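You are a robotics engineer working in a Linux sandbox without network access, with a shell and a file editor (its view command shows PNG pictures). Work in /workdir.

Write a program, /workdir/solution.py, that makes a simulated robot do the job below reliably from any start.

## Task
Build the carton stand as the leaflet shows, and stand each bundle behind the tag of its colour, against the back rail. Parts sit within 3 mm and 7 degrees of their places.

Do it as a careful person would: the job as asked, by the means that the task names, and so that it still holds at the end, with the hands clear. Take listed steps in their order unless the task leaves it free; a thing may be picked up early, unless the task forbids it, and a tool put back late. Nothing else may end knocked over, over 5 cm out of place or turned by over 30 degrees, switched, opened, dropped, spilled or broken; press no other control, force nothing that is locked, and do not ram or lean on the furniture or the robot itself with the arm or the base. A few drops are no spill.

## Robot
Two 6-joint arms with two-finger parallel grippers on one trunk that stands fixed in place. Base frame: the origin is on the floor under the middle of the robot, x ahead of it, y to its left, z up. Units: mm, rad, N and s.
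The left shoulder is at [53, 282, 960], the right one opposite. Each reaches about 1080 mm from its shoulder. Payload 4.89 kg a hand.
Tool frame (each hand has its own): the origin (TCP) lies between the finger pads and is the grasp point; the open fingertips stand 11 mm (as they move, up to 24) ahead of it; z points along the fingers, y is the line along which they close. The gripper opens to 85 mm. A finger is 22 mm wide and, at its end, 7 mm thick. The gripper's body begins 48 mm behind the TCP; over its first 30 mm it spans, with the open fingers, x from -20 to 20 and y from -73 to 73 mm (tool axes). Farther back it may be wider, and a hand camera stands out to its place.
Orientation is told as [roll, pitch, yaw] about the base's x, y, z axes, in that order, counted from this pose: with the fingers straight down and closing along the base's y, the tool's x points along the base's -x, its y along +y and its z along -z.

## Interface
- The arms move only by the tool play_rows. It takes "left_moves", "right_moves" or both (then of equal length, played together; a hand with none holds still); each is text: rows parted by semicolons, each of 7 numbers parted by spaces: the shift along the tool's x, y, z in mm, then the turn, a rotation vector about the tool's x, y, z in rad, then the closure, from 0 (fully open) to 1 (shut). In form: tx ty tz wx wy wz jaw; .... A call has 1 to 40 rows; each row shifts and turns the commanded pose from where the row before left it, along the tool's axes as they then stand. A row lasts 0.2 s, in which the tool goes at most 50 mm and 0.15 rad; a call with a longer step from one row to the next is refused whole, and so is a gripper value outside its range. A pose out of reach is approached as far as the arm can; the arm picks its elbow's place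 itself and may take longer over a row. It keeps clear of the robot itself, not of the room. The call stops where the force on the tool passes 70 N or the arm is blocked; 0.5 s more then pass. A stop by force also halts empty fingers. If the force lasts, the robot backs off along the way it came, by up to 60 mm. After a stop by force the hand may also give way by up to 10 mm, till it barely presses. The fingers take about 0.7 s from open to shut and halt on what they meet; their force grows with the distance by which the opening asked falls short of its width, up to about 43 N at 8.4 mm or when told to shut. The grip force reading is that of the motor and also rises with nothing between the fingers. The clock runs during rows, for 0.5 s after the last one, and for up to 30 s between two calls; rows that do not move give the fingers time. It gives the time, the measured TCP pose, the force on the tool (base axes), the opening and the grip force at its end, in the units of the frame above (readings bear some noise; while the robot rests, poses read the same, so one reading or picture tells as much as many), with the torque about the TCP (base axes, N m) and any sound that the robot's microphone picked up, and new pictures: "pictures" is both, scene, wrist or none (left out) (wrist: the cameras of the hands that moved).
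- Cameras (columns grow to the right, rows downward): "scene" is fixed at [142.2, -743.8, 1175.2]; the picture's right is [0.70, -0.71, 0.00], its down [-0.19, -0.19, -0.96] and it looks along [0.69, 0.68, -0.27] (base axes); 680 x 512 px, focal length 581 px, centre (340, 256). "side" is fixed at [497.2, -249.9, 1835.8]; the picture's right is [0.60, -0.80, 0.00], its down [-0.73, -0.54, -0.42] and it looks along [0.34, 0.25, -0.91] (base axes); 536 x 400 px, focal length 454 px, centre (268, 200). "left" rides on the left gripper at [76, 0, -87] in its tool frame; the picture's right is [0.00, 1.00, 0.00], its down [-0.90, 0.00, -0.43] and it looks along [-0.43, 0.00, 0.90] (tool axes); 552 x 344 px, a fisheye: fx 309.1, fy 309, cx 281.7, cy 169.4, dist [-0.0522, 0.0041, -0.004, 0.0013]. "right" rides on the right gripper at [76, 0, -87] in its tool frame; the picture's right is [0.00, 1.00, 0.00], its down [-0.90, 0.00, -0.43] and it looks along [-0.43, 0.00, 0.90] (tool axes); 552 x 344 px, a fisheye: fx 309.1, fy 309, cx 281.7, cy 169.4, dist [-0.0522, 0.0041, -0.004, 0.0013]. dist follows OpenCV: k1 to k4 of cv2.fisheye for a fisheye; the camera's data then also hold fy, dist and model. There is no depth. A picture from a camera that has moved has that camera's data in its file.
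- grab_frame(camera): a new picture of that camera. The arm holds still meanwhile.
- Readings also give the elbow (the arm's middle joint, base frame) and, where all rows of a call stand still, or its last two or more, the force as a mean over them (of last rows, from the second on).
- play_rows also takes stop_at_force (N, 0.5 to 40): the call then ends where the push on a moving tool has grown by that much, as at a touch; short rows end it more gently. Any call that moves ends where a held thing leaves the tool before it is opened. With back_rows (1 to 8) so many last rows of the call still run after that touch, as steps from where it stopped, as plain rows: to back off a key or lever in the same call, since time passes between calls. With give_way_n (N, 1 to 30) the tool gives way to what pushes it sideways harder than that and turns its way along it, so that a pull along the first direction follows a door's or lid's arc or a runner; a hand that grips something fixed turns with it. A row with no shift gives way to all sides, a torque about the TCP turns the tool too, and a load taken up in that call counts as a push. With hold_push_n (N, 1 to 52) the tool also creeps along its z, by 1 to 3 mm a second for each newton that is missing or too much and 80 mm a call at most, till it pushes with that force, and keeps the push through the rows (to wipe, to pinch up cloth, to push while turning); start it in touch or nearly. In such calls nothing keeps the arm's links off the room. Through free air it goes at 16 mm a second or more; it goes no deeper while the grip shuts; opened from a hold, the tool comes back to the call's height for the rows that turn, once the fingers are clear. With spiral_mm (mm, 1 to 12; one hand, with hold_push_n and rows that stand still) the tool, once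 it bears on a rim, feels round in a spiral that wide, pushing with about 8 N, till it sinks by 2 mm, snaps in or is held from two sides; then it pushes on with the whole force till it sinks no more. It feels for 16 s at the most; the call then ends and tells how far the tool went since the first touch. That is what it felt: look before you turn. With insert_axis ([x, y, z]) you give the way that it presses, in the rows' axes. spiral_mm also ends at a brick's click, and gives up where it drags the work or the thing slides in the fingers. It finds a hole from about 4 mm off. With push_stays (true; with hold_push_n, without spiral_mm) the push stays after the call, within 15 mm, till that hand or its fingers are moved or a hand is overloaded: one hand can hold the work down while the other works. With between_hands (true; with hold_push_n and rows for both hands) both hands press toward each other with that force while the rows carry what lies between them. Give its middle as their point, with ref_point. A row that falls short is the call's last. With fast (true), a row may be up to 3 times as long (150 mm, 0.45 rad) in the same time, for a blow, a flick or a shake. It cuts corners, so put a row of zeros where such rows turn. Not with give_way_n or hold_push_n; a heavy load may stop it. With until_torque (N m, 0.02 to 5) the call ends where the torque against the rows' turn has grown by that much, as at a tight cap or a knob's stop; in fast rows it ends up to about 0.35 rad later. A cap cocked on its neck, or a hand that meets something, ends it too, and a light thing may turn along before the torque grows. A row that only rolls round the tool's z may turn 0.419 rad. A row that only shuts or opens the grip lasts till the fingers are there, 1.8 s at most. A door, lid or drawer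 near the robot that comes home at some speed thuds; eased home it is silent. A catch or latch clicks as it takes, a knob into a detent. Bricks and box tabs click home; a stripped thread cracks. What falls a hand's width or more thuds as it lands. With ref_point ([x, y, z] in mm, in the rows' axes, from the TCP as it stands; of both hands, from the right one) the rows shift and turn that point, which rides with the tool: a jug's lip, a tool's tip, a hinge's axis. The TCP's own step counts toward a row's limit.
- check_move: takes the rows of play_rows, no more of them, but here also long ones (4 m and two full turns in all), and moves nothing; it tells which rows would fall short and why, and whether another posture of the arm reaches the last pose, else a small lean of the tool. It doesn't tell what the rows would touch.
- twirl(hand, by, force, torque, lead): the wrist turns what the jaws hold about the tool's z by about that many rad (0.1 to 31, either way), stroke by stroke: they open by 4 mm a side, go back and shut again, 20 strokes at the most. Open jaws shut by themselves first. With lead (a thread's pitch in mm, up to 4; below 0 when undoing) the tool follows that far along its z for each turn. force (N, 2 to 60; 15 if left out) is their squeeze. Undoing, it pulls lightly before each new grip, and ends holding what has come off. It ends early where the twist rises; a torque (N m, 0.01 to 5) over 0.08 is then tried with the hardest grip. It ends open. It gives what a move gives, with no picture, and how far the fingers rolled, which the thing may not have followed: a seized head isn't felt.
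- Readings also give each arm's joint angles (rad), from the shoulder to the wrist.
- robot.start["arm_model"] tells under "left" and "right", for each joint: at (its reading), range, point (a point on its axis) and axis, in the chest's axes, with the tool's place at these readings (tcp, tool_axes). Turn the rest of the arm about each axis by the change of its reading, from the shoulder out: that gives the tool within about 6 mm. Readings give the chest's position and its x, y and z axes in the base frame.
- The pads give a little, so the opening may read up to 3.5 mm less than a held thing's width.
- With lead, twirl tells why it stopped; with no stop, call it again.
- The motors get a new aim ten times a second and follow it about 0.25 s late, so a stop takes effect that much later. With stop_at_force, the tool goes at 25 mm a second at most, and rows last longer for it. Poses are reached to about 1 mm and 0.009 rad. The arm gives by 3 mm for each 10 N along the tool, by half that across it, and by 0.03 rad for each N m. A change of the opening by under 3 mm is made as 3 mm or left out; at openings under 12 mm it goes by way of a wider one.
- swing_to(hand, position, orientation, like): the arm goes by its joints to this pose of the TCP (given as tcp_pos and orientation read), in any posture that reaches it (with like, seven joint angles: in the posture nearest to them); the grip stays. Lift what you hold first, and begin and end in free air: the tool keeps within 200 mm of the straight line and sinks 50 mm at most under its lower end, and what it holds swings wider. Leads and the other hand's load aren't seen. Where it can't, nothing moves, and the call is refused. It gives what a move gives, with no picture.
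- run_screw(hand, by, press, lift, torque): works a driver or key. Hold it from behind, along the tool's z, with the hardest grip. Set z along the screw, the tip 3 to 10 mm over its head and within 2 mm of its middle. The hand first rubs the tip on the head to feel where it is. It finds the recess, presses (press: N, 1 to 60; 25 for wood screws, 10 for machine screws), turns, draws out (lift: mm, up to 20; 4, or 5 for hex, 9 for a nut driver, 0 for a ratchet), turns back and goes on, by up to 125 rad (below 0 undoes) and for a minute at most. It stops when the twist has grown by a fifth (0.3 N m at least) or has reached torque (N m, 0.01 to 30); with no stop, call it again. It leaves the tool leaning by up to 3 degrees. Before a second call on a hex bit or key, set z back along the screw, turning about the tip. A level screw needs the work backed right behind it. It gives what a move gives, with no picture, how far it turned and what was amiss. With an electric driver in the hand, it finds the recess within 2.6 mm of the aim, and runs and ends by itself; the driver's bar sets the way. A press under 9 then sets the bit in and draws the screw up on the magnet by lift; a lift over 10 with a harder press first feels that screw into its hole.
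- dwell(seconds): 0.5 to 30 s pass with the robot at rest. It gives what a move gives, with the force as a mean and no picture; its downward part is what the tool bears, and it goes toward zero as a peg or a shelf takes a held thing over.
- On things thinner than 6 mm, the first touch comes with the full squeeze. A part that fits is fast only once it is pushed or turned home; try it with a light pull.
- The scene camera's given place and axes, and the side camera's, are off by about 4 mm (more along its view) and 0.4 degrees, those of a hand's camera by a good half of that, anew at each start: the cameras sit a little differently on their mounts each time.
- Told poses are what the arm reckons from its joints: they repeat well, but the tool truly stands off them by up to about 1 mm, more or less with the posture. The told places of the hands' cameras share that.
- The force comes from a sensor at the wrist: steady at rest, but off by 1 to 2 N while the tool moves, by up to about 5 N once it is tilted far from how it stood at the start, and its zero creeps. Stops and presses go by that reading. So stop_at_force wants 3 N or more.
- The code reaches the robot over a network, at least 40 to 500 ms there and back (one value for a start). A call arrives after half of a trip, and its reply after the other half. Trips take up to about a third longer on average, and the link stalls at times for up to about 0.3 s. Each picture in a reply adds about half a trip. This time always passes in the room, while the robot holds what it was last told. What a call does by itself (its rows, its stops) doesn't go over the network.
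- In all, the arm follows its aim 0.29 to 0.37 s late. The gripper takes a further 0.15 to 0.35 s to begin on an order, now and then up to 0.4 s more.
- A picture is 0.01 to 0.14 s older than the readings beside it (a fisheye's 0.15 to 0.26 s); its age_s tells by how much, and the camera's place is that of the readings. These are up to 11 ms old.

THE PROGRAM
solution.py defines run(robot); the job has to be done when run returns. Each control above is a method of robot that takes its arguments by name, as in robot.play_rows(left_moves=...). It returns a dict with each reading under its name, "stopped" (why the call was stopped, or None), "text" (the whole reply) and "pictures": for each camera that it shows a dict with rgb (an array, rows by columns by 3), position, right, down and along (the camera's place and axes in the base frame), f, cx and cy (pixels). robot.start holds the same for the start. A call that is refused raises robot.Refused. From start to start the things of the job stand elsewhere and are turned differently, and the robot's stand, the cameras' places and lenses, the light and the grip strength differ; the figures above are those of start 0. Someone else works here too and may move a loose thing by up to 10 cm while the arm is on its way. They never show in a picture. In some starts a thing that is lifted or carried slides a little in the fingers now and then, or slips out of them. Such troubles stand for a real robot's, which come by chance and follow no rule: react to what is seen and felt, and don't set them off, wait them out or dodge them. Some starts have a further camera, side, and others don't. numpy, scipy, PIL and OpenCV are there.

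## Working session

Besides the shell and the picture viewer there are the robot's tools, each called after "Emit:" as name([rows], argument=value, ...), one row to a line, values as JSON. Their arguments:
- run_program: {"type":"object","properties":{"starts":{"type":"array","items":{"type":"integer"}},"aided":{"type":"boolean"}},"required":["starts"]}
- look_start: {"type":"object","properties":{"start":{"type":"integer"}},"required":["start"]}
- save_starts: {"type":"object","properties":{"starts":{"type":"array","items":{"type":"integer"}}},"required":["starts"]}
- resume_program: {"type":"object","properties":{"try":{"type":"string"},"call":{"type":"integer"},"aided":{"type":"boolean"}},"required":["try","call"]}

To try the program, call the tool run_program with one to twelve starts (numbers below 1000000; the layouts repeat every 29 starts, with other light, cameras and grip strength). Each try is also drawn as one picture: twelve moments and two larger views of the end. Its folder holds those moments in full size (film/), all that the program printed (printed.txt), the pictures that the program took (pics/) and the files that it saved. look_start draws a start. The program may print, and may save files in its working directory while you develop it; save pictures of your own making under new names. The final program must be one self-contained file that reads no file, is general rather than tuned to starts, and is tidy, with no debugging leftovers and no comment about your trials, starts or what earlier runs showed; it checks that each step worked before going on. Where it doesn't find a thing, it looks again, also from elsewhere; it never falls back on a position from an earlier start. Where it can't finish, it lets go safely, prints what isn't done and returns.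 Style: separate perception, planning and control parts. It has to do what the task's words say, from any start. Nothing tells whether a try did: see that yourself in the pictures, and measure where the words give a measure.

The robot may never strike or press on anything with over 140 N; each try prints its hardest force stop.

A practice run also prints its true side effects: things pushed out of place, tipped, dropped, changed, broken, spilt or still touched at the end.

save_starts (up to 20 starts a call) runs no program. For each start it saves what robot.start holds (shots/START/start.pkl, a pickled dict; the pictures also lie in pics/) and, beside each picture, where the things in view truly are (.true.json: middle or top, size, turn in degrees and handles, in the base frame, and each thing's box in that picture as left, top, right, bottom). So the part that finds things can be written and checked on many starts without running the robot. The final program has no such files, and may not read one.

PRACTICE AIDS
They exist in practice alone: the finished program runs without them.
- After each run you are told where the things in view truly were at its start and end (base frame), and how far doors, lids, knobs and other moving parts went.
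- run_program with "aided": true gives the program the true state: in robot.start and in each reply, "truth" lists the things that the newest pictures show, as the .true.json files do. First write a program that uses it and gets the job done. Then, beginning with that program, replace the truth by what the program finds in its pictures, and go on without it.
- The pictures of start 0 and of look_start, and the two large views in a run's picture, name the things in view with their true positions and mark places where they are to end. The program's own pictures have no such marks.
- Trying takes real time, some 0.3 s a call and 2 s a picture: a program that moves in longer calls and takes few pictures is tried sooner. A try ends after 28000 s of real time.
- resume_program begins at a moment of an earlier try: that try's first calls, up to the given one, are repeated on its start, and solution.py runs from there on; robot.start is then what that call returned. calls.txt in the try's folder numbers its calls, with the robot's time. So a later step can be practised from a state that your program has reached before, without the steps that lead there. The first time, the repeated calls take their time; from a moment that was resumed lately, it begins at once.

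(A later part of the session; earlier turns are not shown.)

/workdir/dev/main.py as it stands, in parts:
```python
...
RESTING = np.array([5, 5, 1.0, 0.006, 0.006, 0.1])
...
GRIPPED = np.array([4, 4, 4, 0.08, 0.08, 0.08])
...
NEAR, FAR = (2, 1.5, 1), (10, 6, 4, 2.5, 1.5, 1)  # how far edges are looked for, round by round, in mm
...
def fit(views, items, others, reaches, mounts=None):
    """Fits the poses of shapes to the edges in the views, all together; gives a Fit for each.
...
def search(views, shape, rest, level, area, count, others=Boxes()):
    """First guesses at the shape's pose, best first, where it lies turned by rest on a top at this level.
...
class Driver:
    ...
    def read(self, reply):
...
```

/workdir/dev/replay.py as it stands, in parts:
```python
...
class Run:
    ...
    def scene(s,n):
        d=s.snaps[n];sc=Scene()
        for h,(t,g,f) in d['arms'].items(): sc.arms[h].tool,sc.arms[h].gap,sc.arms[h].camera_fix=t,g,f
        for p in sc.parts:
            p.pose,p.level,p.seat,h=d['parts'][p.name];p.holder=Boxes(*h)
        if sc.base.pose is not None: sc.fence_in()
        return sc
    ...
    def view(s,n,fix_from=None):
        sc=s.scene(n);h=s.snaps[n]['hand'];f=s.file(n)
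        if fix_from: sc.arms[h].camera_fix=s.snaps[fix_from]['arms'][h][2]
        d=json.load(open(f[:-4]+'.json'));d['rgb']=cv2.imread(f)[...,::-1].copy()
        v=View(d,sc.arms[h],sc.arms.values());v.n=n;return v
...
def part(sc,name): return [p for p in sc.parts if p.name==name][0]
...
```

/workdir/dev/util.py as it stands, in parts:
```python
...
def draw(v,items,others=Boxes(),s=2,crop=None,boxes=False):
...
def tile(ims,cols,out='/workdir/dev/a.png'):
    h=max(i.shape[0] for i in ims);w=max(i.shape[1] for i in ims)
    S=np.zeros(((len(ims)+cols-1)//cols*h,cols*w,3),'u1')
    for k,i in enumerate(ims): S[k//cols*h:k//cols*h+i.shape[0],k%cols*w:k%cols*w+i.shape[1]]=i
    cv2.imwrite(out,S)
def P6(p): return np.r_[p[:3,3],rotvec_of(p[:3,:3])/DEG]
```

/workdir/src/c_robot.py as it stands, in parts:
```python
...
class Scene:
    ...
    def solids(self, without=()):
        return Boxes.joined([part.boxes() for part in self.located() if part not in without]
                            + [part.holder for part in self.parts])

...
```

```bash
cd /workdir; sed -n '/PUT  hoop 2/,/SEAT hoop 2/p' runs/011_start0/printed.txt | cut -c1-260; sed -n '/PUT  back rail/,/SEAT green tag/p' runs/011_start0/printed.txt | cut -c1-260
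```

```text
[ 93   209s] PUT  hoop 2        left  cost  3.8 site [ 0. -0. 83.] w 5 tilt 30 roll   -9/ -25 str 665/796 room 9.0/9.0 open 23/23 lean 0 cpu 11
[ 94   213s]    play right 16  at [ 501.6 -336.7 1037.5] err [ 1.6  -0.7  -1.15  0.    0.   -0.06] F [ 0.3 -0.2 -0.7] gap 24.0 0.2  
[ 95   218s]    play left 21  at [916.3 -80.8 884.5] err [-0.68  0.54 -0.3  -0.34 -0.19 -0.05] F [-0.4 -0.3  0.2] gap 5.9 41.9  
[ 96   223s]    play right 18  at [ 923.  -210.1  917.2] err [-0.17  0.73  0.09 -0.08  0.16  0.38] F [-1.4 -1.   0.1] gap 24.0 0.1  
[ 98   223s]    fit base yellow [97, 98] sup 1.00 n 222 moved [ 0.33 -0.09 -0.18  0.02  0.01  0.09] sd [0.47 0.47 0.43 0.11 0.12 0.09]
[ 98   223s]    fit hoop dark [97, 98] sup 0.90 n 145 moved [ 0.87 -1.94  1.34 -0.08 -0.04 -1.66] sd [0.54 0.48 0.59 0.14 0.41 0.19]
[ 99   226s]    play left 4 {'stop_at_force': 8} at [917.  -79.5 879.5] err [ 0.54  0.33  0.   -0.11  0.19 -0.16] F [-0.8 -0.5 -0.1] gap 5.9 41.3  
[100   228s]    play left 16 {'stop_at_force': 6} at [916.6 -79.7 874.2] err [ 0.14  0.13 22.91 -0.08 -0.33 -0.16] F [-1.5  0.2  1.1] gap 5.9 41.4 stopped in row 7 (left hand): the force on the tool changed by as much as was asked; the commanded pose now lies 
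[101   229s]    play left 3  at [916.8 -79.7 883. ] err [ 0.34  0.13 -0.29 -0.03  0.48 -0.1 ] F [-0.7 -0.2 -0.6] gap 5.9 41.3  
[103   229s]    fit base yellow [102, 103] sup 1.00 n 221 moved [ 0.05 -0.08 -0.04  0.02  0.   -0.02] sd [0.47 0.48 0.43 0.11 0.13 0.09]
[103   229s]    fit hoop dark [102, 103] sup 0.91 n 140 moved [-0.44 -0.39  0.09  0.01 -0.12 -0.08] sd [0.54 0.49 0.63 0.14 0.41 0.19]
[104   231s]    play left 4 {'stop_at_force': 8} at [916.9 -80.1 878. ] err [-0.24 -0.54  0.   -0.05  0.41  0.29] F [-0.9  0.1  0.1] gap 5.9 41.9  
[105   233s]    play left 15 {'stop_at_force': 6} at [916.8 -80.2 874.7] err [-0.34 -0.64 23.52 -0.02 -0.05  0.35] F [-1.   0.3  0.6] gap 5.9 41.7 stopped in row 6 (left hand): the force on the tool changed by as much as was asked; the commanded pose now lies 
[106   243s]    play left 3 {'hold_push_n': 10, 'spiral_mm': 4, 'insert_axis': [0.5003474302699142, -0.0017316482893315575, 0.8658229902332782]} at [917.3 -84.2 854.2] err [  0.5   -4.   -20.5    0.76  -0.25  -2.2 ] F [-0.3 -0.2  1.2] gap 5.9 41.2 stopped in r
[107   245s]    play left 3  at [917.3 -84.2 854.2] err [0.   0.   0.   0.1  0.06 0.06] F [-0.8 -0.1  0.7] gap 12.7 0.0  
[108   247s]    play left 3  at [917.3 -84.2 854.3] err [0.   0.   0.1  0.1  0.06 0.06] F [-0.5 -0.1  0.4] gap 24.0 0.0  
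[109   250s]    play left 9  at [892.2 -85.5 896.8] err [-0.01 -0.36 -0.64  0.1   0.06  0.06] F [-1.1  0.1  0.6] gap 24.0 0.0  
[111   250s]    fit base yellow [110, 111] sup 1.00 n 206 moved [ 0.07 -0.18 -0.25  0.02 -0.01 -0.04] sd [0.49 0.48 0.43 0.12 0.13 0.1 ]
[111   250s]    fit hoop dark [110, 111] sup 0.97 n 159 moved [ 0.29  0.23 -1.23  2.56  0.2   0.07] sd [0.65 0.53 0.58 0.21 0.51 0.14]
[111   250s] SEAT hoop 2 [ 0.23  0.4  -0.99  2.54  0.12  0.11] base [899.08 -82.15 780.65   0.    -0.     2.03]
[151   328s] PUT  back rail     right cost 27.1 site [ -0. -65.  21.] w18 tilt 20 roll   92/  92 str 595/809 room 4.3/4.3 open 29/29 lean 14 cpu 15
[152   333s]    play left 17  at [ 499.6  334.5 1037.8] err [-0.4  -1.5  -0.85 -0.    0.11  0.29] F [-0.2  0.  -0.3] gap 24.0 0.0  
[153   338s]    play right 21  at [1005.3 -148.5  847.7] err [-0.46 -0.63 -0.14 -0.22 -0.17  0.1 ] F [-1.4 -0.6 -0.3] gap 18.1 42.7  
[154   343s]    play left 19  at [926.4   7.4 938.1] err [ 0.42 -0.86  0.21  0.21 -0.07 -0.29] F [-0.8 -0.2 -0.6] gap 24.0 0.0  
[156   343s]    fit base yellow [155, 156] sup 1.00 n 127 moved [-0.09  0.08  0.18  0.02  0.03 -0.05] sd [0.57 0.54 0.61 0.24 0.24 0.12]
[156   343s]    fit rail grey [155, 156] sup 0.97 n 100 moved [ 0.46  0.93  2.41  0.45 -0.21  0.01] sd [0.72 0.62 0.98 0.6  1.1  0.24]
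[157   345s]    play right 4 {'stop_at_force': 8} at [1005.5 -148.5  842.9] err [ 0.22  0.09  0.1  -0.23 -0.08  0.13] F [-1.1 -1.  -0.3] gap 18.1 42.7  
[158   348s]    play right 10 {'stop_at_force': 6} at [1005.3 -148.3  830.4] err [ 0.02  0.29  4.29 -0.   -0.05  0.13] F [-1.1 -0.5  0.5] gap 18.1 42.4 stopped in row 10 (right hand): the force on the tool changed by as much as was asked; the commanded pose no
[159   350s]    play right 5  at [1005.9 -148.5  846.2] err [ 0.62  0.09  0.09 -0.23 -0.08  0.07] F [-0.9 -0.4 -1. ] gap 18.1 43.1  
[161   350s]    fit base yellow [160, 161] sup 1.00 n 125 moved [-0.06  0.07  0.17 -0.03  0.01  0.01] sd [0.56 0.53 0.62 0.23 0.24 0.12]
[161   350s]    fit rail grey [160, 161] sup 0.96 n 103 moved [-0.17 -0.73 -0.7  -0.05  0.38  0.1 ] sd [0.75 0.58 0.95 0.57 1.08 0.23]
[162   352s]    play right 4 {'stop_at_force': 8} at [1005.  -148.3  841. ] err [-0.06 -0.54 -0.2   0.02 -0.05  0.26] F [-0.8 -0.7 -0.9] gap 18.1 42.2  
[163   355s]    play right 9 {'stop_at_force': 6} at [1004.8 -147.6  829.8] err [-0.26  0.16  2.9   0.01  0.05  0.19] F [-0.9 -0.9 -1. ] gap 18.1 42.7 stopped in row 9 (right hand): the force on the tool changed by as much as was asked; the commanded pose now 
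[164   373s]    play right 3 {'hold_push_n': 10, 'spiral_mm': 4, 'insert_axis': [-0.32593446373469487, -0.24121427087840303, 0.9141019641563939]} at [1004.9 -143.6  821.7] err [ 0.1   4.   -8.1   1.04  1.72  1.82] F [-6.6 -0.6  8. ] gap 18.4 42.7  ['right hand
[165   375s]    play right 3  at [1004.9 -143.7  821.8] err [ 0.   -0.1   0.1   0.1   0.12 -0.13] F [-1.  -0.2  0.3] gap 29.2 0.0  
[166   377s]    play right 9  at [ 995.3 -160.7  862. ] err [ 1.11  0.4  -5.3   0.04 -0.65  1.48] F [-0.8 -0.6 -0.3] gap 29.2 0.2  
[168   377s]    fit base yellow [167, 168] sup 0.98 n 192 moved [-2.09  1.57  0.11 -0.06 -0.12  0.66] sd [0.49 0.48 0.51 0.18 0.21 0.09]
[168   377s]    fit rail grey [167, 168] sup 0.99 n 106 moved [-0.77  3.08 -0.44 -0.42 -0.33  0.38] sd [0.77 0.5  0.88 0.49 1.38 0.23]
[168   377s] SEAT back rail [ 1.38  0.15 -0.78 -0.37 -0.19 -0.28] base [896.79 -80.47 780.65  -0.    -0.     2.68]
[168   377s] PLAN green tag     left  cost  3.0 site [ 0.  0. 41.] w 6 tilt  0 roll   77/  66 str 664/739 room 9.0/9.0 open 24/24 lean 0 cpu 16
[169   386s]    play left 34  at [780.6 152.8 867.4] err [ 0.1   0.77  0.5   0.12 -0.11  0.18] F [-0.6 -0.5 -0.1] gap 24.0 0.1  
[170   388s]    play left 3  at [780.6 152.8 867.4] err [ 0.06  0.46  0.3   0.07 -0.07  0.11] F [-0.5 -1.   0. ] gap 24.0 0.1  
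[171   388s]    fit tag green [171] sup 1.00 n 58 moved [ 0.22  0.55 -0.12 -0.02 -0.01 -0.03] sd [0.5  0.61 0.48 0.17 0.16 0.35]
[172   391s]    play left 12 {'stop_at_force': 6} at [780.8 152.7 816.8] err [ 0.08  0.13 -0.1   0.12 -0.05 -0.36] F [-0.9 -0.3  0. ] gap 24.0 0.0  
[173   393s]    play left 3  at [780.8 152.7 816.8] err [ 0.08  0.13 -0.1   0.12 -0.05 -0.36] F [-0.6 -0.2 -0.1] gap 5.9 41.5  
[174   396s]    play left 8  at [780.8 152.8 846.8] err [ 0.08  0.23 -0.1   0.11  0.   -0.36] F [-0.3  0.  -0.6] gap 5.9 41.6  
[174   396s] PUT  green tag     left  cost  2.9 site [ 0.  0. 41.] w 5 tilt  0 roll   78/  66 str 670/739 room 8.8/8.8 open 23/23 lean 0 cpu 16
[175   400s]    play left 17  at [786.8  -7.2 854.9] err [-0.54  0.19  0.1  -0.    0.06 -0.56] F [-0.1 -0.1 -0.2] gap 5.9 41.4  
[176   405s]    play right 18  at [ 732.4 -103.3  848.9] err [-0.34 -7.99 -8.48 -0.29 -0.63  2.  ] F [-1.5 -0.8  0.6] gap 29.2 0.1  
[176   405s] TROUBLE the right arm was stopped on its way: out of reach
Looking again: the right arm was stopped on its way: out of reach
[177   407s]    play right 6  at [ 732.6 -103.3  968.8] err [ 0.2   0.    0.15  0.   -0.    0.  ] F [-1.8 -0.7  0.2] gap 29.2 0.1  
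[178   412s]    play right 20  at [ 709.2 -120.4  998. ] err [ 0.42  0.07  0.18  0.25 -0.08 -0.26] F [-0.6  0.4  0. ] gap 29.2 0.1  
[180   415s]    play right 10  at [ 799.2 -361.  1022.7] err [-0.15 -0.53 -0.85  0.22  0.1  -0.11] F [-0.4  0.   0.3] gap 29.2 0.1  
[182   418s]    play right 7  at [ 658.4 -360.7  998.3] err [-0.38 -0.23  0.48  0.    0.09 -0.11] F [-0.2  0.5  0.6] gap 29.2 0.0  
[183   418s]    fit base yellow [181, 183, 179] sup 0.97 n 361 moved [-0.83  0.53  0.14  0.02 -0.08  0.02] sd [0.42 0.45 0.38 0.11 0.13 0.11]
[183   418s]    fit tag blue [181, 183, 179] sup 1.00 n 1 moved [-0.04  0.02 -0.   -0.   -0.   -0.01] sd [0.79 0.8  0.5  0.17 0.17 0.69]
[183   418s]    fit tag orange [181, 183, 179] sup 0.93 n 45 moved [-0.32  0.12 -0.06  0.   -0.01 -0.1 ] sd [0.61 0.65 0.47 0.17 0.17 0.66]
[183   418s]    fit tag red [181, 183, 179] sup 1.00 n 40 moved [-0.71  0.42  0.02 -0.01 -0.02 -0.07] sd [0.61 0.72 0.47 0.17 0.17 0.66]
[183   418s]    fit bundle green [183, 179, 181] sup 0.79 n 127 moved [-0.15 -0.35  0.05  0.02  0.    0.08] sd [0.57 0.52 0.4  0.16 0.14 0.35]
[183   418s]    fit bundle green [183, 179, 181] sup 0.88 n 128 moved [-0.37 -0.57  0.15 -0.    0.04  0.04] sd [1.   0.83 0.62 0.32 0.22 0.43]
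[183   418s]    fit bundle blue [179, 183, 181] sup 0.97 n 216 moved [-0.04 -0.19  0.03  0.01  0.    0.06] sd [0.6  0.46 0.4  0.14 0.14 0.18]
[183   418s]    fit bundle orange [183, 179, 181] sup 0.95 n 412 moved [-0.35 -0.11  0.04 -0.04 -0.04  0.05] sd [0.54 0.4  0.38 0.11 0.12 0.11]
[183   418s]    fit bundle red [183, 179, 181] sup 0.85 n 276 moved [-0.14 -0.23 -0.06  0.04  0.01  0.18] sd [0.56 0.49 0.38 0.13 0.12 0.21]
[183   418s] PART base [895.97 -79.94 780.65   0.    -0.     2.71]
[183   418s] PART hoop 1 [918.79 -26.93 759.58  -0.26  -0.08   3.02]
[183   418s] PART hoop 2 [921.15 -78.35 759.66   2.54   0.18   2.82]
[183   418s] PART hoop 3 [916.29  25.1  759.9   -0.29   0.16   2.88]
[183   418s] PART hoop 4 [ 923.97 -130.86  759.99    1.45   -0.03    2.68]
[183   418s] PART hoop 5 [ 926.29 -182.52  759.96   -0.13   -0.05    2.55]
[183   418s] PART back rail [1009.22  -74.45  779.88   -0.36   -0.2     2.43]
[183   418s] PART green tag [786.77  -7.52 800.85   0.    -0.06   2.64]
[183   418s] PART blue tag [776.64 279.62 762.65  -0.     0.     1.51]
[183   418s] PART orange tag [782.54  88.22 762.65  -0.    -0.     2.79]
[183   418s] PART red tag [777.7  215.71 762.65  -0.    -0.     1.9 ]
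[183   418s] PART green bundle [ 896.49 -322.81  758.65    0.      0.      1.88]
[183   418s] PART blue bundle [ 901.31 -454.82  758.65    0.      0.      2.06]
[183   418s] PART orange bundle [ 894.55 -256.9   758.65   -0.     -0.      2.  ]
[183   418s] PART red bundle [ 899.29 -388.88  758.65    0.      0.      2.07]
[183   418s] PUT  green tag     left  cost  2.9 site [ 0.  0. 41.] w 5 tilt  0 roll   66/  66 str 745/738 room 8.8/8.8 open 23/23 lean 0 cpu 17
[184   420s]    play left 2  at [786.1  -6.8 855. ] err [-0.39  0.11  0.2   0.   -0.06 -0.06] F [-0.4  0.1  0.4] gap 5.9 41.2  
[185   424s]    play right 12  at [ 749.6 -124.4  927.4] err [-0.55 -0.71 -0.2  -0.07 -0.01 -0.04] F [-1.6 -1.9  0. ] gap 29.2 0.0  
[187   424s]    fit base yellow [186, 187] sup 0.95 n 166 moved [ 0.71 -0.12 -0.22 -0.03 -0.1  -0.  ] sd [0.48 0.49 0.56 0.14 0.2  0.09]
[187   424s]    fit tag green [186, 187] sup 0.95 n 93 moved [ 0.63 -0.22 -0.98  0.25 -0.49  0.7 ] sd [0.52 1.03 0.6  1.32 0.29 0.91]
[188   426s]    play left 4 {'stop_at_force': 8} at [786.7  -6.2 849.9] err [-0.22  0.32 -0.1   0.28 -0.46  0.13] F [-0.2  0.   0.4] gap 5.9 41.5  
[189   431s]    play left 20 {'stop_at_force': 6} at [787.   -5.8 815. ] err [ 0.08  0.72  1.66  0.1  -0.12  0.24] F [-0.5  0.8  2. ] gap 5.9 41.3  
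[190   433s]    play left 3  at [787.1  -5.9 813.9] err [ 0.18  0.62  0.56  0.1  -0.12  0.24] F [-0.6  0.   0. ] gap 24.0 0.2  
[191   435s]    play left 8  at [786.6  -5.9 864.3] err [-0.28  0.72  0.96  0.1  -0.12  0.24] F [-0.5 -0.4 -1.1] gap 24.0 0.1  
[193   435s]    fit base yellow [192, 193] sup 0.93 n 181 moved [ 0.05 -0.04 -0.11 -0.02 -0.09 -0.02] sd [0.48 0.49 0.55 0.15 0.21 0.09]
[193   435s]    fit tag green [192, 193] sup 0.99 n 90 moved [-0.09  0.18 -0.63  0.04 -0.21 -0.63] sd [0.7  1.39 0.65 1.83 0.65 0.51]
[193   435s] SEAT green tag [-0.18  0.2  -0.32  0.06 -0.12 -0.61] base [896.72 -80.11 780.65  -0.    -0.     2.68]
```

```bash
cd /workdir/dev; export OMP_NUM_THREADS=1; cat > fitshow.py <<'E'
"""fitshow.py RUN partname n1 n2 : re-run fit_on_base at those looks and draw the result"""
from replay import *
def show_fit(name,pn,ns,scale=2,crop=None):
    r=Run(name);sc=r.scene(ns[-1]);p=part(sc,pn);vs=[r.view(n) for n in ns]
    guess=p.pose
    items=[(sc.base.shape,sc.base.pose,RESTING),(p.shape,guess,GRIPPED)]
    f=fit(vs,items,sc.solids(without=[sc.base,p]),FAR)
    for it,x in zip(items,f): print(it[0].kind,'sup %.2f n %d'%(x.support,x.count),P6(x.pose),x.spread)
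    ims=[draw(v,[(sc.base.shape,f[0].pose),(p.shape,f[1].pose)],sc.solids(without=[sc.base,p]),s=scale) for v in vs]
    tile(ims,1)
if __name__=='__main__': show_fit(sys.argv[1],sys.argv[2],list(map(int,sys.argv[3:])))
E
python fitshow.py 011_start0 "hoop 2" 102 103
```

```text
base sup 1.00 n 221 [899.01 -81.97 780.61   0.02   0.     2.07] [0.47 0.48 0.43 0.   0.   0.  ]
hoop sup 0.91 n 140 [923.08 -81.31 790.39  -0.02   0.36   1.9 ] [0.54 0.49 0.63 0.   0.01 0.  ]
```

View /workdir/dev/a.png

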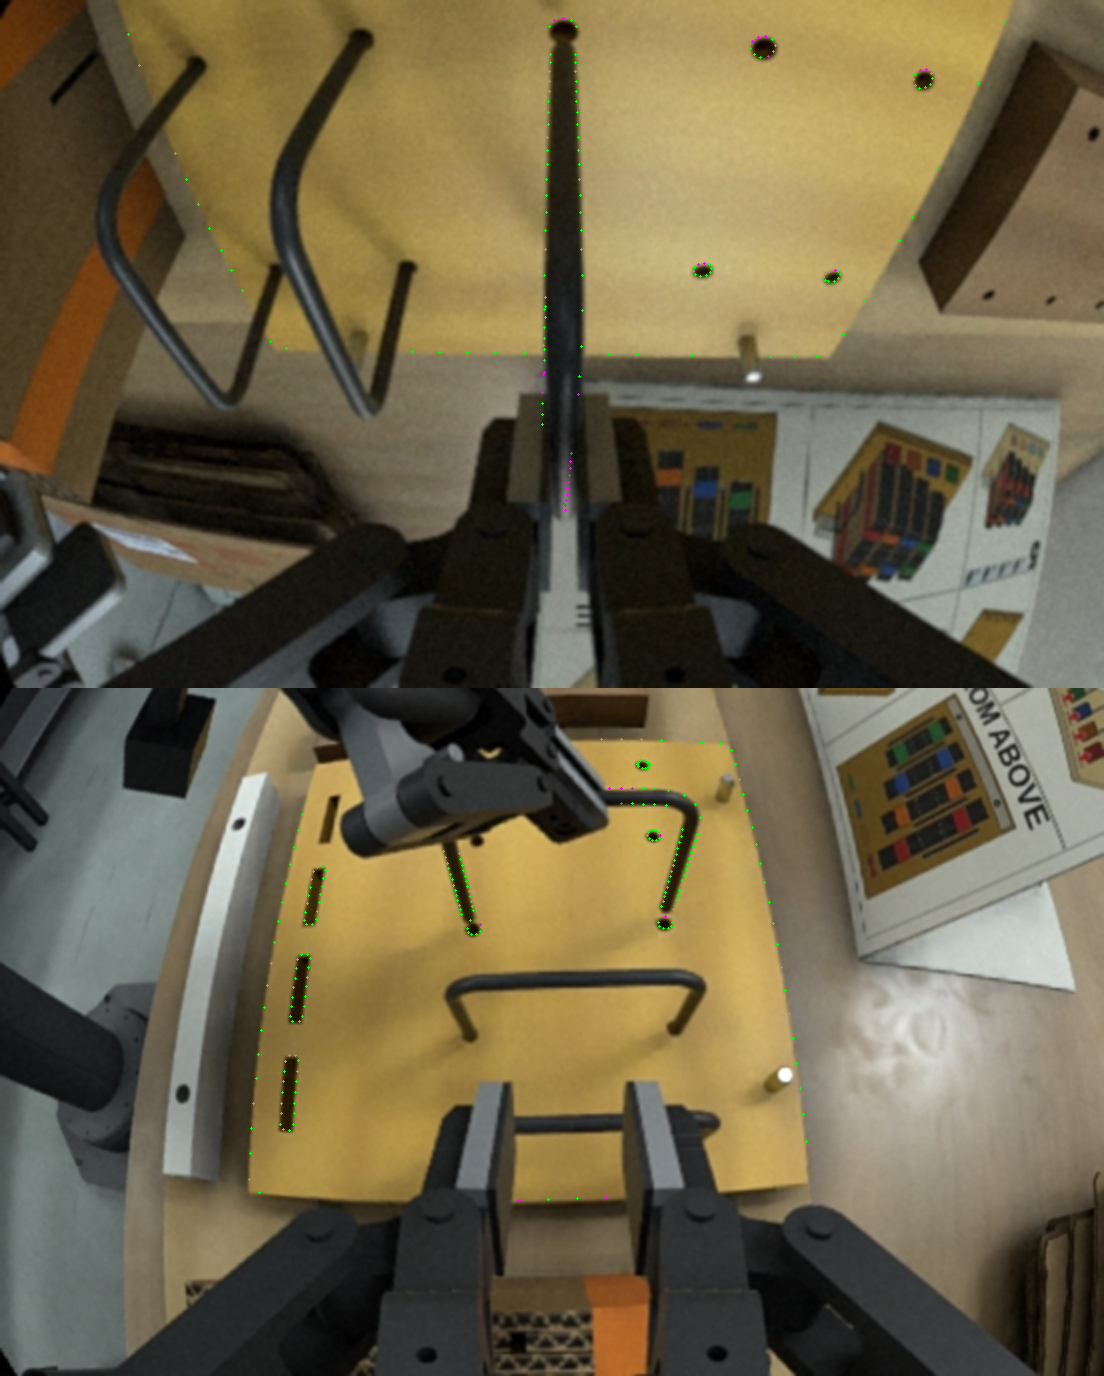

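```bash
cd /workdir; for s in 1 2 3 4 5; do echo "== $s"; grep -E "SEAT|TROUBLE|LOST|END|spiral" runs/011_start$s/printed.txt | cut -c1-110; done
```

```text
== 1
[ 53   130s] SEAT hoop 4 [ 0.54 -0.11 -0.67 -0.09 -0.07  0.11] base [ 834.41 -120.19  779.31    0.      0.    
[ 71   171s] SEAT hoop 5 [ 0.26 -0.37 -0.85 -0.25 -0.09 -0.12] base [ 834.51 -120.01  779.31    0.      0.    
[ 89   212s] SEAT hoop 3 [ 0.27 -0.34 -0.38 -0.25 -0.03  0.43] base [ 834.5  -119.85  779.31    0.      0.    
[106   245s] SEAT hoop 2 [ 0.03 -0.37 -0.63 -0.25 -0.16  0.53] base [ 834.49 -119.82  779.31    0.      0.    
[115   264s] TROUBLE the hoop 1 was not seen over the base
[133   297s] SEAT hoop 1 [ 0.16 -0.34 -0.69 -0.2   0.19 -0.12] base [ 834.3  -120.07  779.31    0.      0.    
[150   344s] SEAT back rail [-0.25 -0.43  0.01 -0.11 -0.41  0.16] base [ 834.47 -119.97  779.31   -0.      0. 
[167   388s] SEAT green tag [-0.06 -0.17 -0.53  1.11 -0.43 -0.55] base [ 833.92 -120.29  779.31   -0.      0. 
[184   433s] SEAT blue tag [ 0.22 -0.21 -0.48 -0.42 -0.33  0.07] base [ 834.59 -120.21  779.31    0.     -0.  
[201   475s] SEAT orange tag [ 0.4   0.43 -0.53 -0.12 -0.1   0.87] base [ 834.62 -120.5   779.31   -0.     -0.
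[218   518s] SEAT red tag [ 0.38  0.19 -1.09  0.12  0.15  0.96] base [ 834.81 -120.67  779.31    0.     -0.   
[236   569s] SEAT orange bundle [ 0.55 -0.4   0.61 -0.02  0.02  0.15] base [ 834.64 -120.07  779.31    0.     
[252   608s] SEAT red bundle [-0.24  0.06  0.9  -0.24  0.24  0.26] base [ 834.5  -120.17  779.31    0.      0.
[263   639s] TROUBLE the green bundle was not seen over the base
[273   659s] TROUBLE the green bundle was not seen over the base
[283   679s] TROUBLE the green bundle was not seen over the base
[293   700s] TROUBLE the green bundle was not seen over the base
[293   700s] END cpu 38
== 2
[ 53   126s] SEAT hoop 5 [ 0.41  0.52 -0.83  0.03 -0.07  0.05] base [848.22 -86.99 781.43   0.    -0.    -0.09
[ 71   164s] SEAT hoop 3 [ 0.54  0.72 -0.76  3.98 -0.15 -0.03] base [848.06 -87.13 781.43   0.    -0.    -0.09
[ 87   193s] SEAT hoop 3 [ 0.62  0.38 -0.88  3.69 -0.17 -0.02] base [848.39 -87.01 781.43   0.    -0.    -0.09
[102   220s] SEAT hoop 3 [ 0.07  0.23 -0.92 -0.26 -0.13  0.  ] base [848.51 -87.17 781.43   0.    -0.    -0.11
[120   259s] SEAT hoop 2 [ 0.34 -0.42 -0.66 -0.12  0.14 -0.17] base [848.54 -87.7  781.43   0.    -0.    -0.11
[136   290s] SEAT hoop 1 [ 0.48 -0.29 -0.98 -2.37 -0.02 -0.03] base [848.59 -87.64 781.43   0.    -0.    -0.11
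[153   322s] SEAT hoop 4 [ 0.16 -0.16 -3.97 -1.82  0.14  0.03] base [848.8  -87.61 781.43   0.     0.    -0.13
[168   348s] SEAT hoop 4 [ 0.25 -0.01 -0.84  1.62  0.15 -0.02] base [848.85 -87.69 781.43   0.    -0.    -0.11
[185   390s] SEAT back rail [-0.12 -1.03  0.41 -0.05  0.1   0.15] base [848.26 -87.32 781.43   0.     0.    -0
[201   428s] SEAT green tag [-0.18  1.02 -0.27  0.05  0.6  -0.33] base [848.44 -88.14 781.43   0.    -0.    -0
[218   468s] SEAT blue tag [-0.01  0.05 -0.58 -0.62 -0.26 -0.  ] base [848.31 -87.87 781.43  -0.    -0.    -0.
[235   508s] SEAT orange tag [ 0.04 -0.27 -0.84 -0.52  0.17  0.04] base [848.32 -87.97 781.43  -0.    -0.    -
[240   518s] TROUBLE the red tag slipped out of the left hand
[241   518s]    LOST in play left 8 at [738.8 216.1 847.3] gap 0.0 : [306.1, -445.0, 1305.9] | left joints all
[271   584s] TROUBLE the red tag was not seen in its place
[301   643s] SEAT red tag [ 0.43 -0.47 -0.49  0.67 -0.19 -0.97] base [848.5  -87.14 781.43  -0.     0.    -0.1
[318   684s] SEAT orange bundle [ 0.56 -0.08  0.07  0.15 -0.02  0.09] base [848.82 -87.05 781.43   0.    -0.  
[335   722s] SEAT red bundle [ 0.27  2.47  0.59  0.5   0.06 -0.02] base [848.83 -87.1  781.43   0.    -0.    -
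[353   767s] SEAT green bundle [ 0.29  0.74  0.71  0.2  -0.03 -0.16] base [848.87 -86.84 781.43   0.    -0.   
[370   806s] SEAT blue bundle [-0.05 -0.51  0.34  0.15 -0.08 -0.27] base [849.27 -86.8  781.43   0.     0.    
[386   841s] SEAT red bundle [-0.09  0.4   0.28  0.33 -0.04 -0.1 ] base [849.18 -86.99 781.43   0.     0.     
[388   850s] END cpu 44
== 3
[ 50   105s] TROUBLE the hoop 5 was not seen over the base
[ 74   147s] SEAT hoop 5 [ 0.79 -0.17 -0.23 -0.09 -0.22  0.51] base [801.1  -31.52 780.06   0.     0.     0.37
[ 80   160s] TROUBLE the hoop 4 slipped out of the left hand
[ 81   160s]    LOST in play left 13 at [820.5  52.5 886.2] gap 0.0 .9, 1263.0] | left joints allow a turn abo
[119   225s] TROUBLE not found: hoop 4
[156   288s] TROUBLE not found: hoop 4
[193   351s] TROUBLE not found: hoop 4
[193   351s] END cpu 35
== 4
[ 53   124s] SEAT hoop 4 [ 0.21  0.69 -0.67  3.71 -0.21 -0.  ] base [893.16 -81.16 781.02   0.     0.     1.16
[ 73   158s] SEAT hoop 4 [ 0.41 -0.41 -0.64 -0.27 -0.13  0.09] base [893.24 -81.25 781.02   0.    -0.     1.17
[ 91   197s] SEAT hoop 5 [ 0.49  0.25 -0.8  -0.08 -0.16  0.25] base [892.98 -81.13 781.02   0.     0.     1.19
[109   237s] SEAT hoop 2 [-0.17  0.12 -0.94  2.47  0.24 -0.06] base [893.09 -81.89 781.02   0.     0.     1.18
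[126   267s] SEAT hoop 3 [-0.04 -0.77 -0.99 -3.62 -0.02  0.05] base [893.07 -81.98 781.02   0.     0.     1.19
[143   304s] SEAT hoop 3 [ 0.23 -0.1  -0.7  -1.73 -0.11  0.04] base [893.05 -81.18 781.02   0.    -0.     1.18
[161   343s] SEAT hoop 1 [-0.02  0.29 -0.62 -0.08 -0.06 -0.13] base [893.01 -81.91 781.02   0.     0.     1.22
[180   387s]    play right 3 {'hold_push_n': 10, 'spiral_mm': 4, 'insert_axis': [-0.32593446373469487, -0.2703
[184   391s] TROUBLE the back rail was not seen in its place
[210   437s] TROUBLE no hand can take the back rail to its place
[234   480s] TROUBLE no hand can take the back rail to its place
[270   545s] TROUBLE not found: back rail
[306   609s] TROUBLE not found: back rail
[306   609s] END cpu 36
== 5
[ 52   122s] SEAT hoop 5 [ 0.05 -0.11 -0.56 -0.1  -0.23 -0.32] base [834.68 -69.83 780.66   0.    -0.    -0.02
[ 70   162s] SEAT hoop 4 [ 0.47 -0.25 -0.64  0.15  0.14  0.22] base [834.77 -70.1  780.66  -0.     0.    -0.03
[ 87   194s] SEAT hoop 2 [ 0.19 -0.15 -0.73 -0.14  0.08 -0.06] base [835.02 -70.27 780.66  -0.     0.    -0.05
[103   225s] SEAT hoop 3 [ 0.25  0.51 -0.81  0.41  0.02  0.02] base [835.03 -70.45 780.66  -0.     0.    -0.05
[120   258s] SEAT hoop 1 [-0.06  0.06  2.62  3.4   0.14 -0.04] base [835.02 -70.15 780.66  -0.    -0.    -0.01
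[135   284s] SEAT hoop 1 [ 0.41  0.34 -0.5  -0.16  0.   -0.04] base [835.04 -70.22 780.66  -0.     0.    -0.01
[152   328s] SEAT back rail [-0.63 -0.15  0.03 -0.02 -0.21  0.06] base [836.16 -70.19 780.66   0.     0.    -0
[169   369s] SEAT green tag [ 0.2   0.08 -0.7  -1.14  0.3   0.23] base [834.85 -70.3  780.66  -0.     0.    -0
[186   412s] SEAT blue tag [ 0.44  0.04 -0.44 -0.01 -0.08  0.22] base [834.75 -70.23 780.66  -0.     0.    -0.
[203   458s] SEAT orange tag [ 0.22 -0.58 -0.58 -0.57 -0.78 -0.21] base [835.   -69.86 780.66  -0.     0.    -
[220   504s] SEAT red tag [ 0.8   0.43 -0.34 -1.03 -0.18  0.29] base [834.87 -70.45 780.66   0.    -0.    -0.0
[238   552s] SEAT orange bundle [-0.05  1.56  0.47  0.09 -0.    0.05] base [835.12 -70.06 780.66   0.    -0.  
[255   590s] SEAT red bundle [ 0.11 -0.72  0.57 -0.3   0.13 -0.06] base [834.95 -70.19 780.66  -0.    -0.    -
[266   620s] TROUBLE the green bundle was not seen over the base
[276   639s] TROUBLE the green bundle was not seen over the base
[286   658s] TROUBLE the green bundle was not seen over the base
[296   678s] TROUBLE the green bundle was not seen over the base
[306   697s] TROUBLE the green bundle was not seen over the base
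[306   697s] END cpu 36
```

```bash
cd /workdir; grep -h -A3 "PUT " runs/011_start[0-5]/printed.txt >/dev/null; python3 - <<'E'
import re,glob
for s in range(6):
    L=open(f'/workdir/runs/011_start{s}/printed.txt').read().split('\n')
    print('==',s)
    pend=False
    for i,l in enumerate(L):
        if 'PUT ' in l: pend=l[12:36]
        elif pend and ' fit ' in l and 'base' not in l:
            m=re.search(r'sup.*moved \[(.*?)\]',l);print(pend,l[l.index('sup'):l.index(' sd')]);pend=False
E
```

```text
== 0
 PUT  hoop 5        righ sup 0.93 n 137 moved [-0.19 -0.3  -0.07  0.03 -0.18 -0.08]
 PUT  hoop 4        righ sup 0.90 n 125 moved [-0.56 -0.71 -0.14 -0.13  0.04  0.11]
 PUT  hoop 4        righ sup 0.81 n 138 moved [ 0.55 -0.25  0.73  0.1   0.12  0.04]
 PUT  hoop 2        left sup 0.90 n 145 moved [ 0.87 -1.94  1.34 -0.08 -0.04 -1.66]
 PUT  hoop 1        left sup 0.86 n 139 moved [ 0.92 -0.14 -0.66  0.4   0.17 -0.04]
 PUT  hoop 3        left sup 0.71 n 148 moved [ 0.88 -0.62 -0.76  0.26 -0.05  0.22]
 PUT  back rail     righ sup 0.97 n 100 moved [ 0.46  0.93  2.41  0.45 -0.21  0.01]
 PUT  green tag     left sup 1.00 n 1 moved [-0.04  0.02 -0.   -0.   -0.   -0.01]
 PUT  green tag     left sup 0.95 n 93 moved [ 0.63 -0.22 -0.98  0.25 -0.49  0.7 ]
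 PUT  blue tag      left sup 0.94 n 89 moved [-0.32 -0.6  -1.55 -0.01 -0.49  1.13]
 PUT  orange tag    righ sup 0.91 n 89 moved [ 0.96 -0.02  1.92  0.18  0.28  0.62]
 PUT  red tag       left sup 0.88 n 91 moved [ 0.41 -1.32 -0.35  0.06  0.07 -0.08]
 PUT  orange bundle righ sup 0.99 n 199 moved [ 0.57  0.48  0.37  0.28 -0.09 -0.04]
 PUT  red bundle    righ sup 1.00 n 150 moved [ 0.26  0.45  1.12  0.3  -0.05 -0.35]
 PUT  green bundle  righ sup 1.00 n 174 moved [ 0.83 -0.54  0.36 -0.12 -0.04  0.13]
 PUT  blue bundle   righ sup 1.00 n 186 moved [ 0.64 -0.08  0.47 -0.25 -0.02 -0.01]
== 1
 PUT  hoop 4        righ sup 0.88 n 140 moved [ 0.5  -0.21 -0.14 -0.16  0.   -0.08]
 PUT  hoop 5        righ sup 0.88 n 144 moved [ 0.4  -0.16  0.01 -0.04  0.07  0.05]
 PUT  hoop 3        left sup 0.88 n 143 moved [-0.05 -0.94  0.41 -0.27  0.49 -0.97]
 PUT  hoop 2        left sup 0.82 n 140 moved [-0.09 -0.81  0.19 -0.02  0.5  -0.88]
 PUT  hoop 1        left sup 0.62 n 137 moved [-0.5  -1.7   0.86 -0.3   0.15 -1.58]
 PUT  hoop 1        left sup 0.71 n 141 moved [-0.09 -0.66 -0.68 -0.11  0.13  0.01]
 PUT  back rail     righ sup 1.00 n 127 moved [-0.76 -0.54  0.59 -0.26 -0.75 -0.13]
 PUT  green tag     righ sup 0.80 n 92 moved [-0.73 -1.49  0.35  0.53 -0.68  0.75]
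 PUT  blue tag      left sup 0.96 n 89 moved [-0.19 -1.08 -0.18 -0.03 -0.35 -0.07]
 PUT  orange tag    left sup 0.96 n 89 moved [-0.78 -1.35  0.32 -0.35 -0.29 -1.15]
 PUT  red tag       left sup 0.93 n 86 moved [-0.27 -0.92  0.57 -0.13  0.1  -1.  ]
 PUT  orange bundle righ sup 1.00 n 180 moved [ 0.38 -0.21  0.57 -0.18 -0.02  0.09]
 PUT  red bundle    righ sup 1.00 n 124 moved [ 0.38  0.03  0.15  0.04 -0.02 -0.23]
 PUT  green bundle  righ sup 1.00 n 183 moved [ 0.46 -0.32  0.47 -0.29  0.01 -0.05]
 PUT  green bundle  righ sup 1.00 n 182 moved [ 0.61 -0.37  0.42 -0.17 -0.01 -0.02]
 PUT  green bundle  righ sup 1.00 n 179 moved [ 0.54 -0.46  0.58 -0.21 -0.01 -0.02]
 PUT  green bundle  righ sup 1.00 n 183 moved [ 0.39 -0.34  0.49 -0.13  0.02  0.03]
== 2
 PUT  hoop 5        righ sup 0.91 n 148 moved [-0.33  0.41 -0.5  -0.28 -0.19  0.03]
 PUT  hoop 3        righ sup 0.74 n 146 moved [-0.48  0.46 -0.44 -0.27 -0.14  0.18]
 PUT  hoop 3        righ sup 0.85 n 122 moved [ 0.32 -0.23  0.5  -0.84 -0.01  0.19]
 PUT  hoop 3        righ sup 0.90 n 124 moved [-0.13 -0.26  0.25 -1.29  0.02  0.19]
 PUT  hoop 2        left sup 0.96 n 136 moved [ 0.28 -0.8  -0.57 -0.01  0.1  -0.09]
 PUT  hoop 1        left sup 0.92 n 147 moved [ 0.4   0.38  1.53 -0.48  0.09  0.54]
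 PUT  hoop 4        left sup 0.85 n 132 moved [-0.07 -0.43 -0.44 -0.29  0.23 -0.16]
 PUT  hoop 4        left sup 0.89 n 133 moved [ 0.03  0.14  3.47 -0.2   0.11 -0.04]
 PUT  back rail     righ sup 0.98 n 126 moved [-0.05 -0.25 -0.03  0.02  0.   -0.19]
 PUT  green tag     left sup 0.90 n 81 moved [ 0.57 -1.39 -0.31 -0.36  0.02  0.34]
 PUT  blue tag      left sup 0.92 n 87 moved [-0.23 -1.25 -0.15  0.1  -0.26 -0.6 ]
 PUT  orange tag    left sup 0.93 n 88 moved [-0.71 -1.12 -0.44 -0.07 -0.32 -0.58]
 PUT  red tag       left sup 0.94 n 82 moved [ 0.1  -0.71 -1.3   0.07 -0.26  0.69]
 PUT  red tag       righ sup 0.94 n 90 moved [-0.29 -0.58 -0.67  0.27 -0.42  0.69]
 PUT  orange bundle righ sup 1.00 n 176 moved [ 0.43  0.67 -2.79  0.08 -0.08  0.32]
 PUT  red bundle    righ sup 0.99 n 177 moved [ 0.5  -0.13  0.85 -0.37 -0.2   0.06]
 PUT  green bundle  righ sup 1.00 n 173 moved [ 1.12  0.07  0.17 -0.31 -0.32  0.11]
 PUT  blue bundle   righ sup 1.00 n 185 moved [ 1.02  0.06  0.76 -0.67 -0.15  0.01]
 PUT  red bundle    righ sup 0.99 n 210 moved [ 0.27 -0.86 -0.2  -0.85 -0.26  0.01]
== 3
 PUT  hoop 5        left sup 0.91 n 140 moved [ 0.21 -0.39  1.14 -0.37  0.32 -1.22]
 PUT  hoop 5        left sup 0.92 n 140 moved [-0.29 -0.36 -0.08 -0.1   0.25 -0.01]
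 PUT  hoop 4        left sup 0.90 n 250 moved [-0.28  0.38 -0.17 -0.02  0.02  0.13]
== 4
 PUT  hoop 4        righ sup 0.94 n 144 moved [ 0.05  0.25 -0.2  -0.18 -0.17  0.07]
 PUT  hoop 4        righ sup 0.97 n 123 moved [  0.79 -19.3    3.24 -14.32  -0.61  -0.18]
 PUT  hoop 4        righ sup 0.91 n 142 moved [-0.38 -0.3  -0.23 -0.1   0.31  0.06]
 PUT  hoop 5        righ sup 0.92 n 133 moved [ 0.03  0.11 -0.09  0.24  0.08 -0.38]
 PUT  hoop 2        left sup 0.95 n 137 moved [-0.06 -0.32  0.01  0.05  0.34 -0.21]
 PUT  hoop 3        left sup 0.97 n 144 moved [ 0.23 -0.62 -0.31  0.04  0.28 -0.04]
 PUT  hoop 3        righ sup 0.96 n 146 moved [ 0.12  0.37  0.63  0.43 -0.12 -0.51]
 PUT  hoop 1        left sup 0.94 n 143 moved [ 0.02 -0.35 -0.38  0.21  0.13  0.01]
 PUT  back rail     righ sup 0.70 n 129 moved [-1.94  0.33  0.48 -0.26  3.5   0.03]
== 5
 PUT  hoop 5        righ sup 0.95 n 136 moved [-0.19  0.18 -0.12 -0.13 -0.15 -0.28]
 PUT  hoop 4        left sup 0.99 n 143 moved [ 0.22  0.13 -0.49 -0.2   0.06  0.11]
 PUT  hoop 2        left sup 0.92 n 134 moved [ 0.3   0.04 -0.54 -0.31 -0.03 -0.04]
 PUT  hoop 3        left sup 0.84 n 137 moved [ 0.3  -0.05  0.06  0.1   0.04  0.09]
 PUT  hoop 1        left sup 0.89 n 133 moved [ 0.21 -0.16 -0.79 -0.31  0.06 -0.1 ]
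 PUT  hoop 1        left sup 0.83 n 140 moved [-0.03  0.3  -3.56 -0.09 -0.18 -0.04]
 PUT  back rail     righ sup 0.99 n 150 moved [ 0.3   0.53  0.29  0.3  -0.03 -0.  ]
 PUT  green tag     left sup 0.88 n 90 moved [-0.31 -1.31  1.06 -0.76  1.   -0.6 ]
 PUT  blue tag      left sup 0.92 n 91 moved [-0.02 -0.91  0.4   0.12  0.59  0.17]
 PUT  orange tag    righ sup 0.92 n 88 moved [-0.59 -0.05  0.06 -0.28 -0.62  0.45]
 PUT  red tag       left sup 0.91 n 89 moved [ 0.39 -0.79  0.25 -0.53  0.35 -0.08]
 PUT  orange bundle righ sup 0.99 n 182 moved [ 0.12 -0.44  0.3  -0.3  -0.19  0.02]
 PUT  red bundle    righ sup 0.99 n 194 moved [ 0.05 -0.05  0.27 -0.1  -0.   -0.17]
 PUT  green bundle  righ sup 1.00 n 183 moved [ 0.83 -0.35  0.15 -0.62 -0.18 -0.1 ]
 PUT  green bundle  righ sup 1.00 n 184 moved [ 0.82 -0.31 -0.06 -0.53 -0.19 -0.11]
 PUT  green bundle  righ sup 1.00 n 186 moved [ 1.05 -0.49  0.03 -0.59 -0.31 -0.17]
 PUT  green bundle  righ sup 1.00 n 185 moved [ 0.84 -0.05  0.01 -0.35 -0.22 -0.18]
 PUT  green bundle  righ sup 1.00 n 185 moved [ 0.85 -0.04 -0.14 -0.37 -0.22 -0.21]
```

```bash
cd /workdir/dev; export OMP_NUM_THREADS=1; python fitshow.py 011_start1 "green bundle" 262 263
```

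```text
base sup 0.49 n 46 [ 835.03 -120.3   779.33    0.04   -0.      0.13] [1.08 0.65 0.82 0.01 0.01 0.01]
bundle sup 1.00 n 183 [875.84 -42.3  859.68  -0.07  -0.1   -0.1 ] [0.53 0.61 0.49 0.01 0.   0.  ]
```

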